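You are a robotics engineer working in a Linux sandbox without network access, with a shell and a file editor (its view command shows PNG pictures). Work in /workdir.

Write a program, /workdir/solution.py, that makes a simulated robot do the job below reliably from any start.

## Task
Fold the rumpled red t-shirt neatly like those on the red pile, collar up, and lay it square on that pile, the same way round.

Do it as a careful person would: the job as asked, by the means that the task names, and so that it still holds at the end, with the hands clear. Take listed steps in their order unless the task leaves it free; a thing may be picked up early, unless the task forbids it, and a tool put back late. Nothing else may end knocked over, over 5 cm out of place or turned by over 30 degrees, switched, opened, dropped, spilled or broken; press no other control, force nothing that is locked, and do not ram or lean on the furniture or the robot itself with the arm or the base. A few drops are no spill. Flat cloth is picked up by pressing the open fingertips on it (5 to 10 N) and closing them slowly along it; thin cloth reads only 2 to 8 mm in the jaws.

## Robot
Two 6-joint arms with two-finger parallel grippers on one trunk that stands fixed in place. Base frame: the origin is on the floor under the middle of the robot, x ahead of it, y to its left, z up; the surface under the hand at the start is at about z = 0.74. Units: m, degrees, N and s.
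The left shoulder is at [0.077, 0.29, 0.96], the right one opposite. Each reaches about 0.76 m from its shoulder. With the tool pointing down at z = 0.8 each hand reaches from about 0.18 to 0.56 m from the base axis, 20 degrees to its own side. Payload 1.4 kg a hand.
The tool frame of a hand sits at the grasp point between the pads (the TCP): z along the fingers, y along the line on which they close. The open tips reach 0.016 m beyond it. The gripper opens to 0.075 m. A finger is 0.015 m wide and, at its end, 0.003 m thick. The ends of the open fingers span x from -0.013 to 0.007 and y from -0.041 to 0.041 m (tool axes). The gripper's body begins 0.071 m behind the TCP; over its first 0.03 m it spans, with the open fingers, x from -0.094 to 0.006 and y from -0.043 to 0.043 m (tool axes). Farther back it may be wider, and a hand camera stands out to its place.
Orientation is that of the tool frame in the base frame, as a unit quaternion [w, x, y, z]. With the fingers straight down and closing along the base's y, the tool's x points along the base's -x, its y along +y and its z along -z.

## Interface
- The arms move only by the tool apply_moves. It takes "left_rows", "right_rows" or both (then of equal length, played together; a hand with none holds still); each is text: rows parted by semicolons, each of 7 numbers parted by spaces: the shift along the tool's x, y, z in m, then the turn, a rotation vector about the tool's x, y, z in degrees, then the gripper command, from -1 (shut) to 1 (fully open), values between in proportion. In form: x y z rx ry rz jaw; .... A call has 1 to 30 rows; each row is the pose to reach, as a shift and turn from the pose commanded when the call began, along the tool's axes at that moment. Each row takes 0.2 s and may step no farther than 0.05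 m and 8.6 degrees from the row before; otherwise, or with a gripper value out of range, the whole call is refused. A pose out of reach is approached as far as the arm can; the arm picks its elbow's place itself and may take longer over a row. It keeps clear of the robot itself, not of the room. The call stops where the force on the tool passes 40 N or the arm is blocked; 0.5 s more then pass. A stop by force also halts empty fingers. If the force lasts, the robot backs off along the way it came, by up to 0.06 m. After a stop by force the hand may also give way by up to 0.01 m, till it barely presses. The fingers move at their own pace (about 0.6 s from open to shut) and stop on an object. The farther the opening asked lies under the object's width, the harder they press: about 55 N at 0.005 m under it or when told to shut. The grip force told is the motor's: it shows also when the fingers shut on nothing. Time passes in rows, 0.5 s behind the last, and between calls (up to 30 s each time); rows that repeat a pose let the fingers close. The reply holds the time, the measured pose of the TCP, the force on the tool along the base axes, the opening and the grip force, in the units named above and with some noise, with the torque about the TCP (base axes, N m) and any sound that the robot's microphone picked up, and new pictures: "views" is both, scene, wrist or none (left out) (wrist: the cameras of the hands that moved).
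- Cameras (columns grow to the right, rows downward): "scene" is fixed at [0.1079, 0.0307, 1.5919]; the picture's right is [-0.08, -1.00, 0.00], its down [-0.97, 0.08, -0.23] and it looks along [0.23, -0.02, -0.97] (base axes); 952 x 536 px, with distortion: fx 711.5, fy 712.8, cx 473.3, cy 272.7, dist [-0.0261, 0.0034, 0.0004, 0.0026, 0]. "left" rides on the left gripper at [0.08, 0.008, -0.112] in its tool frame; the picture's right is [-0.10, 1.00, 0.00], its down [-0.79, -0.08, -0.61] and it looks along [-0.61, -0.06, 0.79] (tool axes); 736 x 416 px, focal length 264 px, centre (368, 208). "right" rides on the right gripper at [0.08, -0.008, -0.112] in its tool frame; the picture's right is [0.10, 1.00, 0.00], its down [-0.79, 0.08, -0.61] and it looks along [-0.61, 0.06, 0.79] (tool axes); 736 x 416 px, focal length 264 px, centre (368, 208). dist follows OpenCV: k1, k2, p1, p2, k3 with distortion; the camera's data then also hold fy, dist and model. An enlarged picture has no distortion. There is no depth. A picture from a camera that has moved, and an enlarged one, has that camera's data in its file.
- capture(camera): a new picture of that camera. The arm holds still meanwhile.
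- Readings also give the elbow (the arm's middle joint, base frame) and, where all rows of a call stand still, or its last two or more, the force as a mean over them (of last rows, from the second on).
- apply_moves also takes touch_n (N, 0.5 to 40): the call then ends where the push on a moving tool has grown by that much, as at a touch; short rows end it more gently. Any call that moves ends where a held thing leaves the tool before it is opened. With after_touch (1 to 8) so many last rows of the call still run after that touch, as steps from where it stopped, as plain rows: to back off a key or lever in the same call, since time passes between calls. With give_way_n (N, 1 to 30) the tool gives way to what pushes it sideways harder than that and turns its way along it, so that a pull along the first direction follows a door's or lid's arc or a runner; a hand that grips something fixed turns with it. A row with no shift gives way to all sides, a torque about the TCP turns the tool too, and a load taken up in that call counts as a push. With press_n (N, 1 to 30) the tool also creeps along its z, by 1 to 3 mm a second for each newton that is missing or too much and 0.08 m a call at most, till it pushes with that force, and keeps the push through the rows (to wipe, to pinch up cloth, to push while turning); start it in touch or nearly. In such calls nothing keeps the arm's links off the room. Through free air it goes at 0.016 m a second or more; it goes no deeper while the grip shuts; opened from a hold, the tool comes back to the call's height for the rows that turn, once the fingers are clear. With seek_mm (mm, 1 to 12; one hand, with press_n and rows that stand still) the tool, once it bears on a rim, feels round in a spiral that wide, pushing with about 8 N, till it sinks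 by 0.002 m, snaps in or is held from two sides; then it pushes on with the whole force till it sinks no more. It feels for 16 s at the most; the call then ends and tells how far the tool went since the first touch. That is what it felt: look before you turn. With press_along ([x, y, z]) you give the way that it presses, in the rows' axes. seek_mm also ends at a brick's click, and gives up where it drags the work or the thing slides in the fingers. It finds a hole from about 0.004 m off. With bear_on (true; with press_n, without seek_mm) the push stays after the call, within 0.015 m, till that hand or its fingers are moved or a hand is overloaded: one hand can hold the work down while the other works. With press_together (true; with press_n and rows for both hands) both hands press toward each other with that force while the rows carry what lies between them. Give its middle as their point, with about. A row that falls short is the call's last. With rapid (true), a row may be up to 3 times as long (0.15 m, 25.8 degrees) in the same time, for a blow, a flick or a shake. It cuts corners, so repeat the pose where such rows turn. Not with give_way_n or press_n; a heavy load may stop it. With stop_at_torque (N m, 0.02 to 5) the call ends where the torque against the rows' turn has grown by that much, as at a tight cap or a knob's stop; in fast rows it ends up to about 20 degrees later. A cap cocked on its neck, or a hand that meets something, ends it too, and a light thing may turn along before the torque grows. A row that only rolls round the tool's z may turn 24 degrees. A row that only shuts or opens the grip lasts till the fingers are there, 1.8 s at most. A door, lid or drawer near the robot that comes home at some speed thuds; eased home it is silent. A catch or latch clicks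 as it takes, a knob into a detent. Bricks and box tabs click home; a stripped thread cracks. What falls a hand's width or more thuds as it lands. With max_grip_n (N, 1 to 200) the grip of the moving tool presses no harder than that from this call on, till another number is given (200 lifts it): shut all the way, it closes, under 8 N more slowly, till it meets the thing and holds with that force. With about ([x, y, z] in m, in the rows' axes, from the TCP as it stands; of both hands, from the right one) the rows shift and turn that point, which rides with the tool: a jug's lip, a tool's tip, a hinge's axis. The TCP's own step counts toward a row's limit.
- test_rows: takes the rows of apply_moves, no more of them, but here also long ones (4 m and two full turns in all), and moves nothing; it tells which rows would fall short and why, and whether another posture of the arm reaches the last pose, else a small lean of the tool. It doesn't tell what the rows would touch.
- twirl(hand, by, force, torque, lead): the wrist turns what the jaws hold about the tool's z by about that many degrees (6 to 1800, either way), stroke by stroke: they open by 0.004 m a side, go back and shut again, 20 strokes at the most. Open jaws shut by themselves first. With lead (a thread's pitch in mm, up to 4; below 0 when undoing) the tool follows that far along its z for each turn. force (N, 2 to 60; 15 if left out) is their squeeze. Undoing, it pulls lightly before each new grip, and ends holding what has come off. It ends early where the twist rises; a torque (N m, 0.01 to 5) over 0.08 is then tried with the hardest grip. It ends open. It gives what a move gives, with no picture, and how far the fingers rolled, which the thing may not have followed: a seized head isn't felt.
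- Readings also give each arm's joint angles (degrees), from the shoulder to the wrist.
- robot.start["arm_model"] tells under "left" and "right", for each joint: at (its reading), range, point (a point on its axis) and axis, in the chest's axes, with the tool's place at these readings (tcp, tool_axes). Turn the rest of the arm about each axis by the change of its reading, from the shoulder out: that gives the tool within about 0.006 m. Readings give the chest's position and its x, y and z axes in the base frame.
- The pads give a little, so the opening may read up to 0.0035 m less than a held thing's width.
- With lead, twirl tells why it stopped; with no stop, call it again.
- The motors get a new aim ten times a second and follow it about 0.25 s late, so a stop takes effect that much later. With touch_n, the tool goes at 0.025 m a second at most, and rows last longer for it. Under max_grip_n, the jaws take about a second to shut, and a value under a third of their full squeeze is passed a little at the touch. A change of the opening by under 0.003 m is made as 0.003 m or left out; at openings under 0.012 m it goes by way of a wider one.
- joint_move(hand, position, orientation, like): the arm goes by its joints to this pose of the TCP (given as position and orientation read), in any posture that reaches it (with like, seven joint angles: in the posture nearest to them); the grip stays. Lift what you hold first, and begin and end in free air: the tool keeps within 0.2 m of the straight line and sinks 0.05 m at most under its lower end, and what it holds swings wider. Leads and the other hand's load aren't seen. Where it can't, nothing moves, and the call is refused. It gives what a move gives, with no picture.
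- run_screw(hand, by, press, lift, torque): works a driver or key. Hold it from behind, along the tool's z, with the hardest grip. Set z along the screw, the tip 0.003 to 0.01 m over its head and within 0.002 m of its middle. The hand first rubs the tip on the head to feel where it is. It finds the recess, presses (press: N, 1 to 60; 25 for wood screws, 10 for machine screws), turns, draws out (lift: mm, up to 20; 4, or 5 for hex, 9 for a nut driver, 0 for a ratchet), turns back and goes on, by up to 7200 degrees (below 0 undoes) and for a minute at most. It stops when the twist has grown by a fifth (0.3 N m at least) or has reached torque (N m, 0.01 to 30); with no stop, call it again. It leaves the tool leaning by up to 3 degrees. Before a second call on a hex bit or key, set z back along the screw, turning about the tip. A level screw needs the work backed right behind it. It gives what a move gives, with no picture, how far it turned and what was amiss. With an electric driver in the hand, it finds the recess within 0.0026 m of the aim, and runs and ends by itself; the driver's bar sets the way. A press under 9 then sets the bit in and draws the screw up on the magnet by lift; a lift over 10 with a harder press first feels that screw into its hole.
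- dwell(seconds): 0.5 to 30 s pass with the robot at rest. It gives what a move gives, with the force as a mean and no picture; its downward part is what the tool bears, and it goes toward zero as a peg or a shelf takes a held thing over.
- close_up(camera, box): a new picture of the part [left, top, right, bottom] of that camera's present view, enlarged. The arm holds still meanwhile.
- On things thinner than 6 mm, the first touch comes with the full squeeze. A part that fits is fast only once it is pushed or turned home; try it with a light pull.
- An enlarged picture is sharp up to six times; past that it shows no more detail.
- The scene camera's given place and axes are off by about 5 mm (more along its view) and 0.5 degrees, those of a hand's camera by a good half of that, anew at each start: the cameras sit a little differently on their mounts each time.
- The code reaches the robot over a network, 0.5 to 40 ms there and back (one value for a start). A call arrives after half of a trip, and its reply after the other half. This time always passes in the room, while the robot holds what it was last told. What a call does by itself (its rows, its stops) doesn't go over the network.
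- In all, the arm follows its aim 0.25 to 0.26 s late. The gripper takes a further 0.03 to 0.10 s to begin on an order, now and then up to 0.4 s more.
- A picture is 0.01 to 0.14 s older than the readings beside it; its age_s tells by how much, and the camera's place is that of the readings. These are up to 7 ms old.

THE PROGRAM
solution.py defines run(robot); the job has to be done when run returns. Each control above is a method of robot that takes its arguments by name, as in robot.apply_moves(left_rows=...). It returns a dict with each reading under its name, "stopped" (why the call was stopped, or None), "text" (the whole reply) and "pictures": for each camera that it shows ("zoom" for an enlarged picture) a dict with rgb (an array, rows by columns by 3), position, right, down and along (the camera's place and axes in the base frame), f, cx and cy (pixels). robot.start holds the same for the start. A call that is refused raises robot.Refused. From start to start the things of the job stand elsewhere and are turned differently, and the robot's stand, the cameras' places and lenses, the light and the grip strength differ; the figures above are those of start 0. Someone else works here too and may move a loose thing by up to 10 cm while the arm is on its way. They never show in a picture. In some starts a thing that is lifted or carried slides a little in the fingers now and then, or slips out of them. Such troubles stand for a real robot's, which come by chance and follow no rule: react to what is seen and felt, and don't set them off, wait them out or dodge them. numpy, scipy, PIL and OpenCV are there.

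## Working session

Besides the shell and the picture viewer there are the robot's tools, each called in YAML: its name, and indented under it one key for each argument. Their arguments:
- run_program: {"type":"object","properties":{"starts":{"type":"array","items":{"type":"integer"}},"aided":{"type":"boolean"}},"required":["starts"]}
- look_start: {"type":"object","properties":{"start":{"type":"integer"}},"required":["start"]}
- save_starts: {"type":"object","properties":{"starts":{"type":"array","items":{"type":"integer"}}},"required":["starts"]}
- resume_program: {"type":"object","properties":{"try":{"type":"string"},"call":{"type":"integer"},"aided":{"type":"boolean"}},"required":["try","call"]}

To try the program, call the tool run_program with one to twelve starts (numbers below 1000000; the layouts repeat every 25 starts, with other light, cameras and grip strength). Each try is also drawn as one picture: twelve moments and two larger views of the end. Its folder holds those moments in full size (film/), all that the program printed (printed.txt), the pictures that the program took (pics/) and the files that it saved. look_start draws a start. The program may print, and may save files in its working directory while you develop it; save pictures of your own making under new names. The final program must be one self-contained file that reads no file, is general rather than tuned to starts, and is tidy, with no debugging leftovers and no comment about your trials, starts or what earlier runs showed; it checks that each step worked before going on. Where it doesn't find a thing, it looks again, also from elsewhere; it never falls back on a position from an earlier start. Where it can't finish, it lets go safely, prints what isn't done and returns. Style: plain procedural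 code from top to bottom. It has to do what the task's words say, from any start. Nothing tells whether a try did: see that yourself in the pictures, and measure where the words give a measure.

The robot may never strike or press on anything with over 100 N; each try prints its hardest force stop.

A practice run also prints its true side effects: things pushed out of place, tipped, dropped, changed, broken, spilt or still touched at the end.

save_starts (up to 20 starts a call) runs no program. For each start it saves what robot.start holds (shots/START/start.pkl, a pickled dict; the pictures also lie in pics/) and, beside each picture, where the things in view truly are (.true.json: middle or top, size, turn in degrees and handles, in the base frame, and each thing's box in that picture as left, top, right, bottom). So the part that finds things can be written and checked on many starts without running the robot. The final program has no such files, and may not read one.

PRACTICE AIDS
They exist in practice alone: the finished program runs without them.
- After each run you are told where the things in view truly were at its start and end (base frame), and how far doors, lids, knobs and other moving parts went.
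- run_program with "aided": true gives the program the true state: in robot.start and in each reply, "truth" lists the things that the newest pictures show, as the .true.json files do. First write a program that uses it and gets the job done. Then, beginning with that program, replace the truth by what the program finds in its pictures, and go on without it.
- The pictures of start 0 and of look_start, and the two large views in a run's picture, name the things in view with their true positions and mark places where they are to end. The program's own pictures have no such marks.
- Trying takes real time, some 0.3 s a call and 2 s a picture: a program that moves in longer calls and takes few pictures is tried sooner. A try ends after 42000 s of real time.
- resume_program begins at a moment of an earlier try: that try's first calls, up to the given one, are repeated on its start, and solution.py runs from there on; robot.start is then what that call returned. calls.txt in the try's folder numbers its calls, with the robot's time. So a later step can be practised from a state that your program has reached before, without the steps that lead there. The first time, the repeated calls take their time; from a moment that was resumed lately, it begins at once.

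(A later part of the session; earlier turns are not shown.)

View /workdir/pics/a.png

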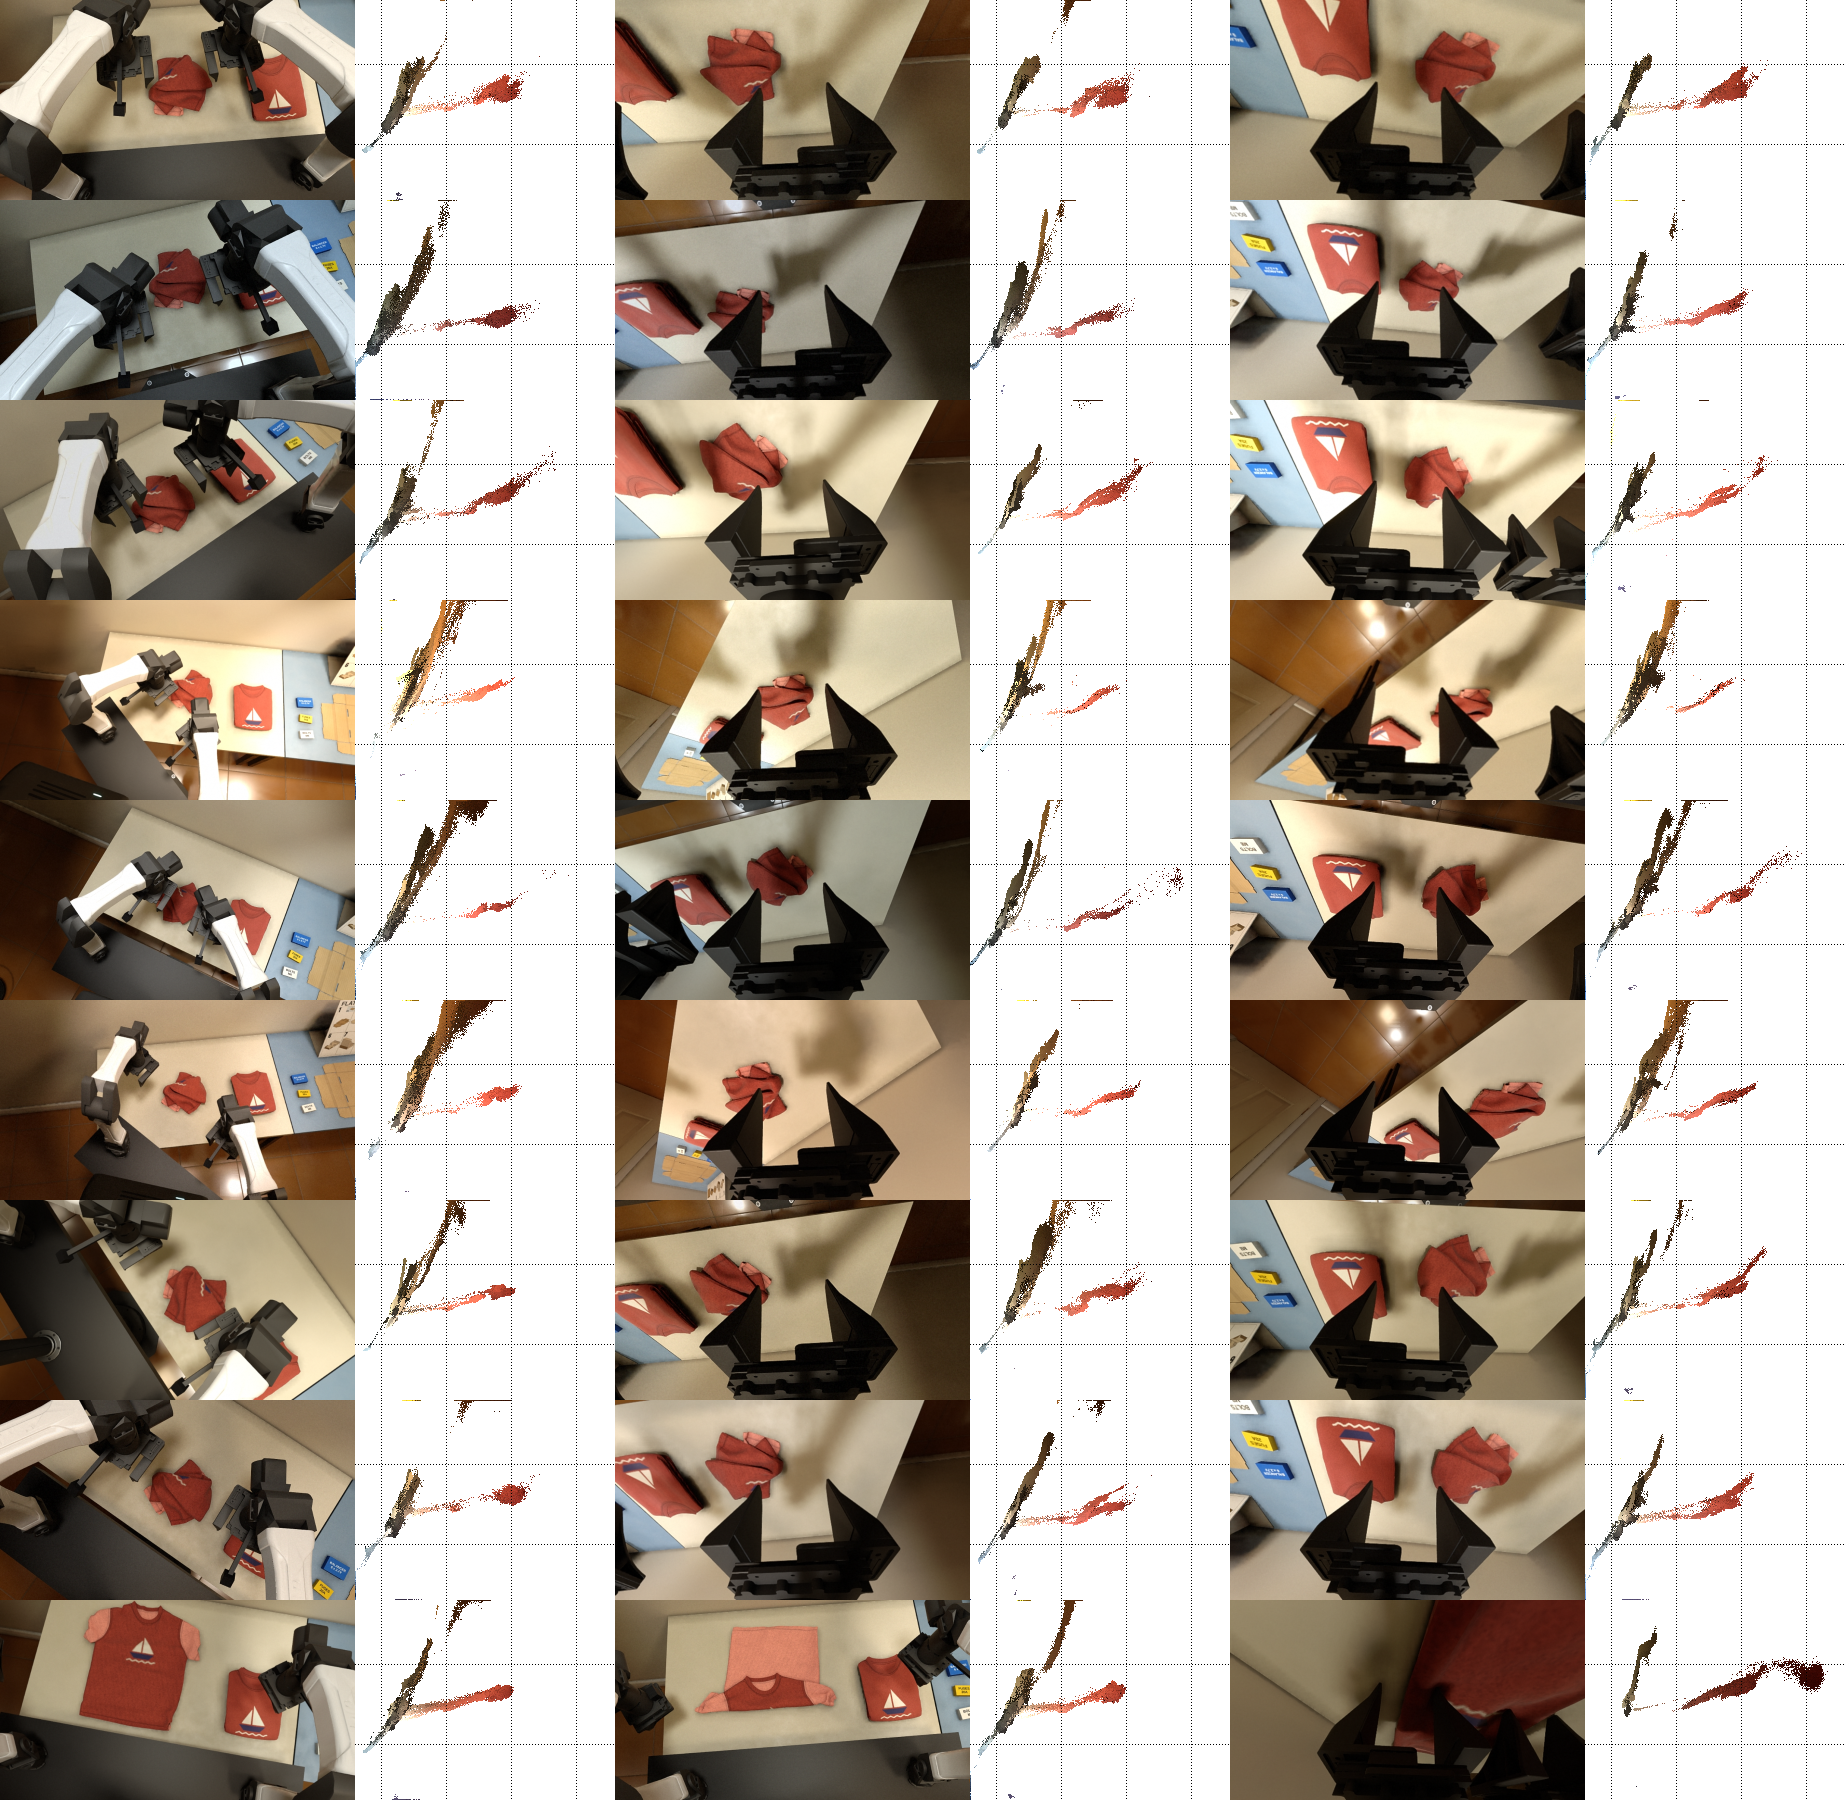

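```bash
cd /workdir; ls; ls dev; ls runs | tail -50; cat dev/motion.py
```

```text
dev
pics
runs
shots
solution.py
start0
__pycache__
dry.py
last.sh
lib.py
motion.py
sheet.py
u.py
z.py
008_start175
008_start25
008_start50
008_start75
009_start0
009_start25
009_start50
009_start75
010_start0
010_start25
010_start50
010_start75
011_start0
011_start25
011_start50
011_start75
012_start50
013_start50
014_start50
015_start0
015_start25
015_start50
015_start75
016_start25
017_start50
018_start50
019_start50
020_start50
021_start50
022_start100
022_start125
022_start150
022_start175
023_start100
024_start100
025_start100
026_start100
027_start100
028_start100
029_start100
030_start100
031_start100
032_start100
033_start100
034_start100
035_start100
036_start100
037_start100
038_start100
039_start100
import numpy as np, time, os, re, builtins
from scipy.spatial.transform import Rotation

HANDS = ("left", "right")
SIDE = {"left": 1, "right": -1}
BASE = {"left": np.array([0.06, 0.3, 0.96]), "right": np.array([0.06, -0.3, 0.96])}
JOINT_LOW = np.array([-148, -88, 20, -88, 2, -118])
JOINT_HIGH = np.array([173, 118, 175, 88, 178, 118])
TIP = 0.017
TABLE = 0.74
state = {}

def print(*a):
    with open('log.txt','a') as f: builtins.print(*a,file=f)
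def which(): return int(re.search(r'start(\d+)',os.getcwd()).group(1))

def unit(v):
    v = np.asarray(v, float)
    return v / (np.linalg.norm(v, axis=-1, keepdims=True) + 1e-12)

def way(angle):
    return np.stack([np.cos(np.radians(angle)), np.sin(np.radians(angle))], -1)

def heading(v):
    v = np.asarray(v)
    return np.degrees(np.arctan2(v[..., 1], v[..., 0]))

def wrap(angle, period=360):
    return (angle + period / 2) % period - period / 2

def tool_axes(poses):
    """A pose is: fingertip x, y, z, yaw, lean toward x, lean toward y, opening."""
    a = np.radians(np.atleast_2d(poses)[:, 3:6])
    zero = np.zeros(len(a))
    turn = Rotation.from_rotvec(np.c_[a[:, 2], -a[:, 1], zero]) * Rotation.from_rotvec(np.c_[zero, zero, a[:, 0]])
    return turn.as_matrix() * [-1, 1, -1]

def arm_shape(hand, poses):
    """Room left in the joints (as a length), and balls that cover hand and arm."""
    poses = np.atleast_2d(poses)
    axes, tip, up = tool_axes(poses), poses[:, :3], np.array([0, 0, 1.0])
    wrist = tip - axes @ [0.044, 0, 0.1665 + TIP]
    out = unit((wrist - BASE[hand]) * [1, 1, 0])
    across = np.cross(up, out)
    pitch = np.arctan2((axes[:, :, 2] * out).sum(1), axes[:, 2, 2]) % (2 * np.pi)
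    link = out * np.sin(pitch)[:, None] + up * np.cos(pitch)[:, None]
    motor = np.cross(link, across)
    shoulder, knuckle = BASE[hand] + 0.02 * out, wrist - 0.0738 * link
    span = np.linalg.norm(knuckle - shoulder, axis=1)
    bend = np.arccos(np.clip((span**2 - 0.264**2 - 0.2522**2) / (2 * 0.264 * 0.2522), -1, 1))
    raised = np.arctan2(((knuckle - shoulder) * out).sum(1), knuckle[:, 2] - shoulder[:, 2])
    raised -= np.arctan2(0.2522 * np.sin(bend), 0.264 + 0.2522 * np.cos(bend))
    elbow = shoulder + 0.264 * (out * np.sin(raised)[:, None] + up * np.cos(raised)[:, None])
    roll = np.arctan2(-(axes[:, :, 1] * motor).sum(1), -(axes[:, :, 0] * motor).sum(1))
    joints = np.degrees(np.c_[-SIDE[hand] * np.arctan2(out[:, 1], out[:, 0]), raised, bend + 0.24,
                              pitch - raised - bend - 0.24, np.arccos((axes[:, :, 2] * across).sum(1)), roll])
    slack = np.minimum(np.minimum(joints - JOINT_LOW, JOINT_HIGH - joints).min(1) / 500, 0.512 - span)
    balls = [tip + axes @ p for p in ([0, 0, -0.015], [-0.02, 0, -0.06], [-0.044, 0, -0.105], [0.08, 0, -0.133])]
    balls += [wrist, wrist + 0.062 * motor] + [knuckle + k * (elbow - knuckle) for k in (0, 0.33, 0.66, 1)]
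    balls += [(elbow + shoulder) / 2]
    return slack, np.stack(balls, 1)

RADII = np.array([0.015, 0.035, 0.06, 0.025, 0.04, 0.04, 0.05, 0.045, 0.055, 0.065, 0.05])

def clearance(hand, poses):
    """How far each pose is from a joint's end, the wall, the table and the robot's own body."""
    slack, balls = arm_shape(hand, poses)
    normal, offset = state["wall"]
    wall = offset - balls[..., :2] @ normal - RADII - 0.015
    plate = np.linalg.norm(np.maximum(np.abs(balls) - [0.163, 0.42, 0.85], 0), axis=-1) - RADII
    table = balls[:, 2:, 2] - TABLE - RADII[2:] * 0.8
    post = balls[:, :6] - BASE[hand]
    post[..., 2] = np.maximum(post[..., 2] - 0.2, 0)
    post = np.linalg.norm(post, axis=-1) - RADII[:6] - 0.055
    return np.minimum(slack, np.concatenate([wall, plate, table, post], 1).min(1))

def arms_apart(left, right):
    a, b = arm_shape("left", left)[1], arm_shape("right", right)[1]
    return (np.linalg.norm(a[:, :, None] - b[:, None], axis=-1) - RADII - RADII[:, None]).min((1, 2))

LEANS = np.arange(-60, 96, 5.0)

def leaned(hand, poses, level=False, want=0.012):
    """The poses with the least further lean that makes them reachable, and their clearance."""
    poses = np.atleast_2d(np.asarray(poses, float))
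    toward = way(poses[:, 3]) if level else unit(poses[:, :2] - BASE[hand][:2])
    tries = np.repeat(poses[:, None], len(LEANS), 1)
    tries[..., 4:6] += LEANS[:, None] * toward[:, None]
    room = clearance(hand, tries.reshape(-1, 7)).reshape(len(poses), -1)
    best = np.argmax(np.minimum(room, want) - np.abs(LEANS) * 2e-5, 1)
    every = np.arange(len(poses))
    return tries[every, best], room[every, best]

def measured(hand):
    reply = state["reply"]
    axes = Rotation.from_quat(np.roll(reply[hand + "_orientation"], -1)).as_matrix()
    lean = unit(axes[:2, 2]) * np.degrees(np.arccos(np.clip(-axes[2, 2], -1, 1)))
    pose = np.r_[reply[hand + "_position"] + TIP * axes[:, 2], 0, lean, reply[hand + "_width"]]
    rest = tool_axes(pose)[0].T @ axes
    pose[3] = -heading(rest[:, 0])
    return pose

def log(tag=''):
    r=state['reply']; s=f"[{time.time()-state['t0']:.0f}] t={r['time_s']} {tag} "
    for h in HANDS:
        if h[0] not in tag: continue
        p=measured(h)
        s+=f"| {p[:3].round(3)} {p[3:6].round()} e={((p-state[h])[:3]*1000).round()} F={r[h+'_contact_force']} w={r[h+'_width']} "
    extra=[l for l in r['text'].split('\n') if l and not l.startswith(('time_s','left_','right_','chest','left joints','right joints'))]
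    print(s, extra or '')

def play(paths):
    for first in range(0, len(next(iter(paths.values()))), 30):
        rows = {}
        for hand, path in paths.items():
            part = np.vstack([state[hand], path[first:first + 30]])
            axes = tool_axes(part)
            tcp = part[:, :3] - TIP * axes[:, :, 2]
            turn = np.degrees(Rotation.from_matrix(axes[0].T @ axes).as_rotvec())
            table = np.c_[(tcp - tcp[0]) @ axes[0], turn, np.clip(part[:, 6] / 0.0375 - 1, -1, 1)]
            rows[hand + "_rows"] = ";".join(" ".join(f"{v:.5f}" for v in row) for row in table[1:])
            state[hand] = part[-1]
        reply = state["reply"] = state["robot"].apply_moves(**rows)
        log(''.join(h[0] for h in paths))
        if reply["stopped"] or "out of reach" in reply["text"]:
            for hand in paths:
                state[hand][:6] = measured(hand)[:6]
            snap()
            raise SystemExit

def move(*legs):
    """Each leg maps hands to their next poses, and may give the least number of "rows"."""
    hands = [hand for hand in HANDS if any(hand in leg for leg in legs)]
    paths = {hand: [state[hand]] for hand in hands}
    for leg in legs:
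        steps = {hand: np.asarray(leg.get(hand, paths[hand][-1])) - paths[hand][-1] for hand in hands}
        count = max(max(np.linalg.norm(s[:3]) / leg.get("step", 0.044), np.linalg.norm(s[3:6]) / 7.5) for s in steps.values())
        count = max(leg.get("rows", 1), int(np.ceil(count)))
        for hand in hands:
            line = paths[hand][-1] + np.outer(np.arange(1, count + 1) / count, steps[hand])
            line, room = leaned(hand, line, want=0.004)
            if room.min()<0: print('  !! tight',hand,line[room.argmin()].round(3),room.min().round(3))
            paths[hand] += list(line)
    turns = [Rotation.from_matrix(tool_axes(paths[hand])) for hand in hands]
    parts = (np.degrees(np.max([(t[:-1].inv() * t[1:]).magnitude() for t in turns], 0)) // 8.3 + 1).astype(int)
    times = np.concatenate([k + np.arange(1, n + 1) / n for k, n in enumerate(parts)])
    paths={hand: np.stack([np.interp(times, np.arange(len(path)), c) for c in np.array(path).T], 1) for hand, path in paths.items()}
    gap=arms_apart(*[paths.get(h,np.tile(state[h],(len(times),1))) for h in HANDS]).min()
    if gap<0.01: print('  !! arms',gap.round(3))
    play(paths)

def aloft(hand, xy, height, yaw, width=0.0, level=False):
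    return leaned(hand, [*xy, TABLE + height, yaw, 0, 0, width], level)[0][0]

def shifted(pose, by=(0, 0, 0), width=None):
    return np.r_[pose[:3] + by, pose[3:6], pose[6] if width is None else width]

PARK = {"left": np.array([0.2, 0.56, 0.98, 30, 0, 0, 0.04]), "right": np.array([0.27, -0.4, 1.03, -20, 30, -10, 0.04])}

def init(robot, wall=((1, 0), 0.665)):
    state.update(robot=robot, reply=robot.start, t0=time.time(), wall=(np.array(wall[0],float), wall[1]))
    if 'left_position' not in state['reply']: state['reply']=robot.dwell(seconds=0.5)
    for h in HANDS:
        state[h]=measured(h)
        if state['reply'][h+'_grasp_force']>5: state[h][6]=0

def snap(c='scene'):
    r=state['robot'].capture(camera=c)
    for t in r.get('truth',[]):
        if t['name']=='red t-shirt' and c=='scene':
            print('   truth',{k:t[k] for k in ('own_corners','neck','lies_open','top_z','size') if k in t})
            return np.array(t['own_corners'])[:,:2],np.array(t['neck'])[:2],np.array(t['centre'])[:2]

def touch(goals, before=(), force=9):
    """Brings the open fingertips down at the goals till they press on what lies there."""
    move(*before, *[{h: shifted(p, (0, 0, dz)) for h, p in goals.items()} for dz in (0.055, 0.013, -0.002)])
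    for _ in range(5):
        push = {h: state["reply"][h + "_contact_force"][2] for h in goals}
        lag = {h: measured(h)[2] - state[h][2] for h in goals}
        short = [h for h in goals if push[h] + 1500 * lag[h] < force]
        if not short:
            break
        move({h: shifted(state[h], (0, 0, -0.003)) for h in short})

def shut(hands):
    ends = {h: shifted(state[h], [*(-0.002 * way(state[h][3])), -0.001], 0) for h in hands}
    move(ends, ends, {h: shifted(p, (0, 0, 0.002)) for h, p in ends.items()})

def pinch(goals, before=()):
    touch(goals, before); shut(goals)

def up(*hs, dz=0.044, width=None): return {h: shifted(state[h], (0, 0, dz), width) for h in hs or HANDS}

def release(hands, after=(), width=0.035):
    move(up(*hands, dz=0.003, width=width), up(*hands, dz=0.006, width=width), up(*hands, dz=0.05, width=width), *after)

def pair(x, z, d, y, yl, yr, dx=0, dz=0, level=False, **k):
    return dict(left=aloft('left', [x+dx, y+d/2], z+dz, yl, 0, level), right=aloft('right', [x, y-d/2], z, yr, 0, level), **k)

def fold(h,src,dst,yaw,w=0.03,apex=0.42,end=0.018,pull=None,before=(),after=(),lean=0):
    src=np.array(src,float); dst=np.array(dst,float)
    for k in range(3):
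        pinch({h:aloft(h,src,0,yaw,w,True)},before); before=[up(h,dz=0.02,width=w)]
        if state['reply'][h+'_width']>0.0012: break
        src=src+0.008*unit(dst-src)
    legs=[]
    if pull is not None: src=np.array(pull,float); legs=[{h:aloft(h,src,0.025,yaw)}]
    L=np.linalg.norm(dst-src); u=unit(src-dst)
    def P(k,z,l):
        p=np.r_[src+(dst-src)*k,TABLE+z,yaw,u*l*lean,0]; return {h:leaned(h,p)[0][0],'step':0.035}
    move(*legs,P(0.4,apex*L,0.4),P(0.6,apex*L,0.6),P(1,end,1))
    release([h],after,0.022)
WAIT={'left':lambda y=0:aloft('left',[0.25,0.45],0.15,y,0.03),'right':lambda y=0:aloft('right',[0.3,-0.33],0.17,y,0.03)}
def duo(c,ang,d,z,off,dz=0,**k):
    "hands about centre c; ang: heading from right hand to left hand; off: yaw less ang"
    return dict({h:aloft(h,np.array(c)+SIDE[h]*d/2*way(ang),z+SIDE[h]*dz/2,ang+off[h]) for h in HANDS},**k)
def grip():
    v=state['left'][:2]-state['right'][:2]; a=heading(v)
    return (state['left'][:2]+state['right'][:2])/2,a,np.linalg.norm(v),{h:state[h][3]-a for h in HANDS}

TURNS = np.arange(-45, 46, 15.0)
DISC = np.array([(x, y) for x in range(-80, 81, 10) for y in range(-80, 81, 10) if np.hypot(x, y) < 87], float)

def options(hand, tip, yaws, width, level, like):
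    """The best postures of a hand at a fingertip place, with their costs and clearances."""
    turns = np.tile(TURNS, len(yaws))
    yaws = np.repeat(yaws, len(TURNS)) + turns
    leans = np.arange(-35, 41, 5.0)[None, :, None] * way(yaws)[:, None] if level else np.tile(DISC, (len(yaws), 1, 1))
    poses = np.zeros((*leans.shape[:2], 7))
    poses[..., :3], poses[..., 3], poses[..., 4:6], poses[..., 6] = tip, yaws[:, None], leans, width
    cost = (turns[:, None] / 20) ** 2 + ((leans - like) ** 2).sum(-1) / 35**2
    poses = poses.reshape(-1, 7)
    room = clearance(hand, poses)
    cost = cost.ravel() + np.maximum(0.015 - room, 0) * 1500
    best = np.argsort(cost)[:70]
    return poses[best], cost[best], room[best]

def stance(tips, yaws, width=0.0, level=False, like=None):
    """Postures for the hands at these fingertip places, near one of the yaws each, and their clearance."""
    found = {h: options(h, tips[h], np.atleast_1d(yaws[h]), width, level, like[h] if like else 0) for h in tips}
    if len(found) == 1:
        return {h: f[0][0] for h, f in found.items()}, min(f[2][0] for f in found.values())
    (left, left_cost, left_room), (right, right_cost, right_room) = found["left"], found["right"]
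    a, b = arm_shape("left", left)[1], arm_shape("right", right)[1]
    gap = np.linalg.norm(a[:, None, :, None] - b[None, :, None], axis=-1) - RADII - RADII[:, None]
    gap = gap.min((2, 3))
    i, j = np.unravel_index(np.argmin(left_cost[:, None] + right_cost + np.maximum(0.02 - gap, 0) * 1500), gap.shape)
    return {"left": left[i], "right": right[j]}, min(left_room[i], right_room[j], gap[i, j])

def duo(c,ang,d,z,off,dz=0,like=None,**k):
    P,room=stance({h:[*(np.array(c)+SIDE[h]*d/2*way(ang)),TABLE+z+SIDE[h]*dz/2] for h in HANDS},{h:ang+off[h] for h in HANDS},like=like)
    if room<0.005: print('  !! duo',c,z,room)
    return dict(P,**k)
def two(pl,pr,yl,yr,w=0.03,z=0):
    P,room=stance(dict(left=[*pl,TABLE+z],right=[*pr,TABLE+z]),dict(left=yl,right=yr),w,True)
    print('  !! two' if room<0.005 else '  two',{h:p[3:6].round() for h,p in P.items()},room)
    return P
def touch(goals, before=(), force=9):
    """Brings the open fingertips down at the goals till they press on what lies there."""
    above = lambda dz: {h: shifted(p, (0, 0, dz)) for h, p in goals.items()}
    move(*before, above(0.06), above(0.02), dict(above(-0.001), step=0.0055))
    for _ in range(5):
        push = {h: state["reply"][h + "_contact_force"][2] for h in goals}
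        lag = {h: measured(h)[2] - state[h][2] for h in goals}
        short = [h for h in goals if push[h] + 1500 * lag[h] < force]
        if not short:
            break
        move({h: shifted(state[h], (0, 0, -0.003)) for h in short})

def span(): return np.linalg.norm((measured('left')-measured('right'))[:3])
def tauten(most):
    while True:
        v=(state['left']-state['right'])[:3]; d=np.linalg.norm(v)
        print('   span',round(d,3),round(span(),3))
        if d-span()>0.009 or d>most: return span()
        move({h:shifted(state[h],SIDE[h]*0.01*unit(v)) for h in HANDS})

def pinch(goals, before=()):
    for k in range(3):
        touch(goals, before); shut(goals)
        goals={h:g for h,g in goals.items() if state['reply'][h+'_width']<0.0012}
        if not goals: return
        before=[up(*goals,dz=0.02)]
        goals={h:shifted(g,0.01*unit((state['left']+state['right']-2*g)[:3]*[1,1,0])) for h,g in goals.items()}
    snap(); raise SystemExit

def spade(xy, z, inward, yaw, lean, w):
    "pose with the lower fingertip at xy, height z"
    L=np.radians(lean); k=w/2+0.002
    return np.r_[np.array(xy)+k*np.cos(L)*inward, TABLE+z+k*np.sin(L), yaw, lean*inward, w]

def silhouette():
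    import u, cv2
    p=state['robot'].capture(camera='scene')['pictures']['scene']
    if isinstance(p,int): return np.array([[0.3,0.3],[0.3,-0.12]])
    p={k:(np.array(v) if isinstance(v,list) else v) for k,v in p.items()}
    im=u.top(p,0.745,(0.15,0.7),(-0.19,0.45),0.002,False).astype(float)
    m=(im[...,2]>1.45*im[...,1])&(im[...,2]>60)
    m=cv2.morphologyEx(m.astype(np.uint8),cv2.MORPH_OPEN,np.ones((5,5)))
    n,l,s,_=cv2.connectedComponentsWithStats(m); i,j=np.nonzero(l==1+s[1:,4].argmax())
    return np.c_[0.7-i*0.002,0.45-j*0.002]
def carry(src,dst,yaw,apex,end=0.02):
    legs=[]
    for k,z in ((0.12,0.5),(0.4,1),(0.7,0.9),(1,0)):
        P,room=stance({h:[*(src[h]+k*(dst[h]-src[h])),TABLE+max(end,z*apex[h])] for h in src},yaw)
        if room<0.005: print('  !! carry',room)
        legs.append(dict(P,step=0.035))
    move(*legs)

def pinned(xy, z, inward, yaw, lean, w):
    "pose with the inner fingertip at xy, height z"
    L=np.radians(lean); k=w/2
    return np.r_[np.array(xy)-k*np.cos(L)*inward, TABLE+z-k*np.sin(L), yaw, lean*inward, w]

def S(c,A,half,z,L,w,**k): return dict({h:pinned(np.array(c)+SIDE[h]*half*way(A+90),z,-SIDE[h]*way(A+90),A,L,w) for h in HANDS},**k)
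def plough(mid,A,b,w,z0,L0=4):
    touch(S(mid,A,b,z0,L0,w),[S(mid,A,0.08,0.12,L0,w)],force=7)
    z={h:state[h][2]-S(mid,A,b,0,L0,w)[h][2] for h in HANDS}
    Z=lambda P,**k: dict({h:shifted(P[h],(0,0,z[h])) for h in HANDS},**k)
    move(Z(S(mid,A,b,0.001,L0+4,w/2),rows=3),Z(S(mid,A,b,0.001,22,0.0),rows=3))

def plough1(h,xy,inward,yaw,w,z0,L0=4,L1=22,before=()):
    P=lambda z,L,w: pinned(xy,z,inward,yaw,L,w)
    touch({h:P(z0,L0,w)},[*before,{h:P(0.12,L0,w)}],force=7)
    z=state[h][2]-P(0,L0,w)[2]
    move({h:P(z+0.001,L0+4,w/2),'rows':3},{h:P(z+0.001,L1,0),'rows':3})

def pose_of(tip, axes, width):
    lean = unit(axes[:2, 2]) * np.degrees(np.arccos(np.clip(-axes[2, 2], -1, 1)))
    pose = np.r_[tip, 0, lean, width]
    pose[3] = -heading((tool_axes(pose)[0].T @ axes)[:, 0])
    return pose
def turned(pose, tip, rotvec):
    return pose_of(tip, Rotation.from_rotvec(np.radians(rotvec)).as_matrix() @ tool_axes(pose)[0], pose[6])
def strip_pose(A0):
    import cv2
    p=silhouette()
    if len(p)<9: return np.array([0.41,0.04]),A0,0.08
    (cx,cy),(u,v),t=cv2.minAreaRect(p.astype(np.float32)); A=A0+wrap(t-A0,90)
    for _ in range(2):
        a=way(A); s=p@a; t=p@way(A+90); s0=np.percentile(s,1.5)+0.2
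        E=np.arange(-0.17,0.16,0.01); C=[(t[abs(s-s0-e)<0.005].max()+t[abs(s-s0-e)<0.005].min())/2 for e in E]
        A+=np.degrees(np.polyfit(E,C,1)[0])
    k=abs(s-s0)<0.01
    mid=s0*a+(t[k].max()+t[k].min())/2*np.array([-a[1],a[0]]); b=np.ptp(t[k])/2
    print('strip',A,mid,b,np.ptp(s),[float(np.ptp(t[abs(s-s0-e)<0.005]).round(3)) for e in (-0.18,-0.1,0,0.1,0.15)])
    return mid,A,b
```

```bash
cd /workdir; cat dev/u.py; echo ------; cat dev/sheet.py; echo ------; cat dev/z.py; echo ------; cat dev/dry.py
```

```text
import numpy as np, cv2, json, pickle, glob, os
def load(path):
    d=json.load(open(path[:-4]+'.json'))
    for k in ('position','right','down','along','dist'):
        if k in d: d[k]=np.array(d[k],float)
    d['rgb']=cv2.imread(path)[:,:,::-1].copy()
    return d
def start(s): return pickle.load(open(f'/workdir/shots/{s}/start.pkl','rb'))
def proj(c,P):
    P=np.asarray(P,float)-c['position']
    z=np.maximum(P@c['along'],1e-3);x=P@c['right']/z;y=P@c['down']/z
    if 'dist' in c:
        k1,k2,p1,p2,k3=c['dist'];r=x*x+y*y;g=1+k1*r+k2*r*r+k3*r**3
        x,y=x*g+2*p1*x*y+p2*(r+2*x*x),y*g+p1*(r+2*y*y)+2*p2*x*y
    return np.stack([c['f']*x+c['cx'],c.get('fy',c['f'])*y+c['cy']],-1)
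def top(c,z=0.74,x=(0,0.95),y=(-0.7,0.7),res=0.002,grid=True):
    X,Y=np.meshgrid(np.arange(x[1],x[0],-res),np.arange(y[1],y[0],-res),indexing='ij')
    uv=proj(c,np.stack([X,Y,X*0+z],-1)).astype(np.float32)
    im=cv2.remap(c['rgb'][:,:,::-1].copy(),uv[...,0],uv[...,1],cv2.INTER_LINEAR)
    if grid:
        for gx in np.arange(np.ceil(x[0]*10),x[1]*10+.01)/10:
            r=int(round((x[1]-gx)/res)); cv2.putText(im,f'{gx:.1f}',(0,r+4),0,0.4,(255,255,0))
            for gy in np.arange(np.ceil(y[0]*10),y[1]*10+.01)/10:
                q=int(round((y[1]-gy)/res)); cv2.drawMarker(im,(q,r),(255,255,0),0,5)
                cv2.putText(im,f'{gy:.1f}',(q-12,10),0,0.4,(255,255,0))
    return im
def tile(ims,n,path):
    h=max(i.shape[0] for i in ims);w=max(i.shape[1] for i in ims)
    ims=[cv2.copyMakeBorder(i,0,h-i.shape[0],0,w-i.shape[1],0) for i in ims]
    while len(ims)%n: ims.append(ims[0]*0)
    cv2.imwrite(path,np.vstack([np.hstack(ims[i:i+n]) for i in range(0,len(ims),n)]))
------
import sys; sys.path.insert(0,'/workdir/dev')
from u import *
# sheet.py runglob [pattern] [cols] [width] [slice]
runs=sorted(glob.glob(f'/workdir/runs/{sys.argv[1]}'),key=lambda s:(len(s),s))
pat=sys.argv[2] if len(sys.argv)>2 else '*'
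n=int(sys.argv[3]) if len(sys.argv)>3 else 3
W=int(sys.argv[4]) if len(sys.argv)>4 else 600
sl=sys.argv[5] if len(sys.argv)>5 else ':'
ims=[]
for run in runs:
  fs=[f for f in sorted(glob.glob(f'{run}/pics/*{pat.replace("top","scene")}.png')) if not os.path.basename(f).startswith('000')]
  for f in eval(f'fs[{sl}]'):
    if pat=='top': im=top(load(f),x=(0.1,0.75),y=(-0.45,0.45),res=0.9/W)
    else: im=cv2.imread(f); im=cv2.resize(im,(W,int(W*im.shape[0]/im.shape[1])),interpolation=cv2.INTER_AREA)
    cv2.putText(im,run.split('start')[-1]+':'+os.path.basename(f)[:3],(25,30),0,0.6,(0,255,0),2); ims.append(im)
tile(ims,n,'/workdir/pics/a.png')
------
import sys; sys.path.insert(0,'/workdir/dev')
from u import *
# z.py run x0 x1 y0 y1 res cols slice
a=sys.argv; ims=[]
for run in sorted(glob.glob(f'/workdir/runs/{a[1]}'),key=lambda s:(len(s),s)):
    fs=sorted(glob.glob(f'{run}/pics/*scene.png'))
    for f in eval(f'fs[{a[8]}]'):
        im=top(load(f),x=(float(a[2]),float(a[3])),y=(float(a[4]),float(a[5])),res=float(a[6]),z=float(a[9]) if len(a)>9 else 0.745)
        cv2.putText(im,run.split('/')[-1]+':'+os.path.basename(f)[:3],(25,30),0,0.5,(0,160,0),2); ims.append(im)
tile(ims,int(a[7]),'/workdir/pics/a.png')
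------
import sys,os,json; sys.path.insert(0,'/workdir/dev'); sys.path.insert(0,'/workdir')
s=sys.argv[1] if len(sys.argv)>1 else '0'
os.makedirs('/tmp/dry_start'+s,exist_ok=True); os.chdir('/tmp/dry_start'+s); open('log.txt','w')
import numpy as np, motion as M
from scipy.spatial.transform import Rotation as Rot
import solution
class Robot:
    def __init__(s):
        s.P={h:[M.PARK[h][:3]-M.TIP*M.tool_axes(M.PARK[h])[0][:,2],M.tool_axes(M.PARK[h])[0]] for h in M.HANDS}; s.t=0; s.k=0; s.start=s.rep()
    def rep(s):
        T=getattr(solution,'DRY',[[[0.542,0.241],[0.53,-0.034],[0.271,-0.106],[0.26,0.339],[0.341,0.121],[0.38,0.11]]]); T=T[min(s.k,len(T)-1)]
        r=dict(time_s=round(s.t,1),stopped=None,text='',pictures=dict(left=0,right=0,scene=0,zoom=0),truth=[dict(name='red t-shirt',own_corners=T[:4],neck=T[4],centre=T[5])])
        for h in M.HANDS:
            q=Rot.from_matrix(s.P[h][1]).as_quat()
            r.update({h+'_position':list(s.P[h][0]),h+'_orientation':[q[3],*q[:3]],h+'_width':0.003,h+'_grasp_force':0,h+'_contact_force':[0,0,12]})
        return r
    def apply_moves(s,**k):
        for h in M.HANDS:
            if h+'_rows' in k:
                p,R=s.P[h]; rows=[np.array(x.split(),float) for x in k[h+'_rows'].split(';')]
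                for v in rows:
                    new=[p+R@v[:3],R@Rot.from_rotvec(np.radians(v[3:6])).as_matrix()]
                    assert np.linalg.norm(new[0]-s.P[h][0])<0.05 and np.degrees(Rot.from_matrix(new[1].T@s.P[h][1]).magnitude())<8.6
                    s.P[h]=new
        s.t+=0.2*len(rows)+0.5; return s.rep()
    def capture(s,**k):
        r=s.rep(); s.k+=k['camera']=='scene'; return r
    close_up=capture
r=Robot(); solution.run(r); print('dry time',round(r.t,1)); os.system("grep '!!' log.txt" if len(sys.argv)<3 else "cat log.txt")
```

```bash
cd /workdir; for r in 022 030 038 039; do echo "=========== $r"; cat runs/${r}_start100/solution.py; done
```

```text
=========== 022
import sys; sys.path.insert(0,'/workdir/dev')
from motion import *
from motion import print
DRY=[[[0.29,-0.205],[0.295,-0.135],[0.426,-0.046],[0.252,0.055],[0.386,0.046],[0.35,-0.05]],
[[0.344,-0.121],[0.418,-0.14],[0.606,-0.03],[0.214,0.2],[0.466,0.179],[0.4,0.02]],
[[0.25,0.241],[0.25,-0.034],[0.53,-0.106],[0.53,0.339],[0.40,0.11],[0.42,0.11]]]
def run(robot):
    init(robot); v=which()//25%4
    hem=np.array([0.297,-0.046])
    move(dict(left=aloft('left',[0.3,0.3],0.03,0,0),right=aloft('right',[0.3,-0.3],0.15,55,0)),dict(right=aloft('right',[0.3,-0.3],0.12,55,0),rows=3)); snap('left'); snap('right')
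    robot.close_up(camera='scene',box=[250,100,700,353])
    pinch(dict(right=aloft('right',hem,0.003,55,0.03,True)),[dict(left=aloft('left',[0.27,0.3],0.15,0,0.03),right=aloft('right',hem,0.15,55,0.03))])
    move(dict(right=aloft('right',hem-[0,0.02],0.088,55)),dict(right=aloft('right',[0.30,-0.24],0.103,15)))
    c,n,m=snap()
    cuff=c[3]+[0.025,-0.028]
    pinch(dict(left=aloft('left',cuff,0,0,0.03,True)))
    d=0.38; k=(0.02,-10,10)
    move(up('left',dz=0.088),pair(0.42,0.35,0.35,*k),pair(0.595,0.40,d,*k,dz=0.04),pair(0.55,0.32,d,*k,dz=0.04),pair(0.37,0.125,d,*k,dz=0.02),pair(0.27,0.04,d,*k,dx=-0.02,dz=-0.02))
    W=[dict(left=WAIT['left'](),right=aloft('right',[0.3,-0.33],0.17,30,0.035))]
    release(HANDS,W); c,n,m=snap()
    pr=c[2]+0.033*unit(m-c[2]); pl=c[3]+0.033*unit(m-c[3]); pl[0]=max(pl[0],0.235)
    pinch(two(pl,pr,30,35,0.035))
    c,a,d,off=grip(); y=0.1
    D=lambda x,z,**k: duo([x,y],90,d,z,off,**k)
    move(up(),duo(c+[0,0.02],120,d,0.22,off),D(0.3,0.37)); d=tauten(0.45)
    x0=0.26
    move(D(x0-0.02,0.34),D(x0+0.01,0.29),D(x0+0.24,0.09),D(x0+0.32,0.02))
    release(HANDS,W); c,n,m=snap()
    b=unit(c[0]-c[1]); a=np.array([b[1],-b[0]]); ins=[0.018,0.025][v%2]
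    pinch(two(c[0]+ins*a-0.004*b,c[1]+ins*a+0.004*b,heading(a),heading(a),0.045))
    c,a,d,off=grip()
    move(up(),D(0.45,0.26),D(0.56,0.45)); d=tauten(0.30)
    move(D(0.62,0.43),D(0.60,0.39),D(0.41,0.20),D(0.27,0.05),D(0.22,0.012))
    release(HANDS,W,0.03); c,n,m=snap()
=========== 030
import sys; sys.path.insert(0,'/workdir/dev')
from motion import *
from motion import print
def run(robot):
    init(robot); W=[dict(left=WAIT['left'](),right=WAIT['right'](30))]
    ps=np.array([0.58,0.108-0.085]); ph=np.array([0.225,0.098-0.095])
    pinch(two(ps,ph,-10,-10))
    c,a,d,off=grip(); A=55; C=np.array([0.34,0.12]); N=way(A-90); d+=0.015
    D=lambda q,z,e=0,**k: duo(C+q*N,A,d+e,z,off,**k)
    move(up(),duo(c+[0,0.07],20,d,0.17,off),D(0.17,0.345)); d=tauten(0.385)
    move(D(-0.02,0.172,dz=0.025,step=0.035),D(0.0,0.16,dz=0.025),D(0.13,0.045,step=0.035),D(0.165,0.018))
    release(HANDS,W,0.025); c,n,m=snap()
=========== 038
import sys; sys.path.insert(0,'/workdir/dev')
from motion import *
from motion import print
def T(c,A,b,z,ll,lr,w,**k):
    n=way(A-90); c=np.array(c)
    return dict(left=np.r_[c-b*n,TABLE+z,A-90,ll*n,w],right=np.r_[c+b*n,TABLE+z,A-90,-lr*n,w],**k)
def run(robot):
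    init(robot); A=59
    mid=np.array([0.424,0.065]); b=0.068
    G=T(mid,A,b,0.004,38,0,0.05)
    for h in HANDS: print(h,leaned(h,G[h],want=0.004))
    touch(G,[T(mid,A,0.09,0.13,38,0,0.05)]); snap('left'); snap('right'); shut(HANDS); snap('left'); snap('right')
    if min(state['reply'][h+'_width'] for h in HANDS)<0.001: return
    move(T(mid,A,b,0.05,38,0,0),T(mid,A,b,0.25,38,0,0)); snap('left'); snap('right'); snap()
    y=-0.297
    move(T([0.44,-0.1],25,b,0.28,38,5,0),T([0.47,y],0,b,0.28,60,15,0),T([0.47,y],0,b,0.25,60,15,0,rows=2),T([0.29,y],0,b,0.085,40,15,0,step=0.035),T([0.25,y],0,b,0.06,40,15,0))
    move(T([0.25,y],0,b,0.066,40,15,0.03,rows=2),T([0.25,y],0,0.09,0.11,40,15,0.03,rows=2),dict(left=aloft('left',[0.4,0.1],0.25,-60,0.03),right=aloft('right',[0.3,-0.6],0.25,-90,0.03))); snap()
    robot.close_up(camera='scene',box=[500,140,880,410])
=========== 039
import sys; sys.path.insert(0,'/workdir/dev')
from motion import *
from motion import print
def T(c,A,b,z,ll,lr,w,tilt=0,yl=0,**k):
    n=way(A-90); c=np.array(c); C,S_=way(tilt)
    return dict(left=np.r_[c-b*C*n,TABLE+z-b*S_,A-90+yl,ll*way(A-90+yl),w],right=np.r_[c+b*C*n,TABLE+z+b*S_,A-90,(tilt-lr)*n,w],**k)
def run(robot):
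    init(robot); W=[dict(left=WAIT['left'](),right=WAIT['right'](0))]
    ps=np.array([0.583,0.106-0.077]); ph=np.array([0.225,0.100-0.080])
    pinch(two(ps,ph,-10,-10))
    c,a,d,off=grip(); A=48; C=np.array([0.345,0.085]); N=way(A-90); d+=0.015
    D=lambda q,z,e=0,**k: duo(C+q*N,A,d+e,z,off,**k)
    move(up(),duo(c+[0,0.06],20,d,0.16,off),D(0.16,0.335)); d=tauten(0.385)
    move(D(-0.025,0.16,dz=0.025,step=0.035),D(-0.005,0.148,dz=0.025),D(0.115,0.043,step=0.035),D(0.148,0.018))
    release(HANDS,W,0.025); c,n,m=snap()
    mid,A,b=strip_pose(A); b-=0.018
    G=T(mid,A,b,0.004,38,10,0.05)
    touch(G,[T(mid,A,0.09,0.13,38,10,0.05)]); shut(HANDS)
    if min(state['reply'][h+'_width'] for h in HANDS)<0.001: return
    move(T(mid,A,b,0.05,45,20,0),T(mid,A,b,0.25,55,25,0)); snap('left'); snap('right'); snap()
    y=-0.297
    move(T([0.43,-0.1],25,b,0.28,60,25,0),T([0.445,y+0.06],0,b,0.27,80,25,0,17,20),T([0.44,y+0.06],0,b,0.24,80,25,0,17,20,rows=2),T([0.36,y+0.02],0,b,0.18,75,25,0,8,15,step=0.035),T([0.275,y],0,b,0.095,60,22,0,0,10,step=0.035),T([0.24,y],0,b,0.06,55,20,0,0,10)); snap()
    move(up(dz=0.006,width=0.03),up(dz=0.006,width=0.03),T([0.24,y],0,0.09,0.11,45,15,0.03,rows=2),dict(left=aloft('left',[0.4,0.1],0.25,-60,0.03),right=aloft('right',[0.3,-0.6],0.25,-90,0.03))); snap()
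    robot.close_up(camera='scene',box=[500,140,880,410])
```

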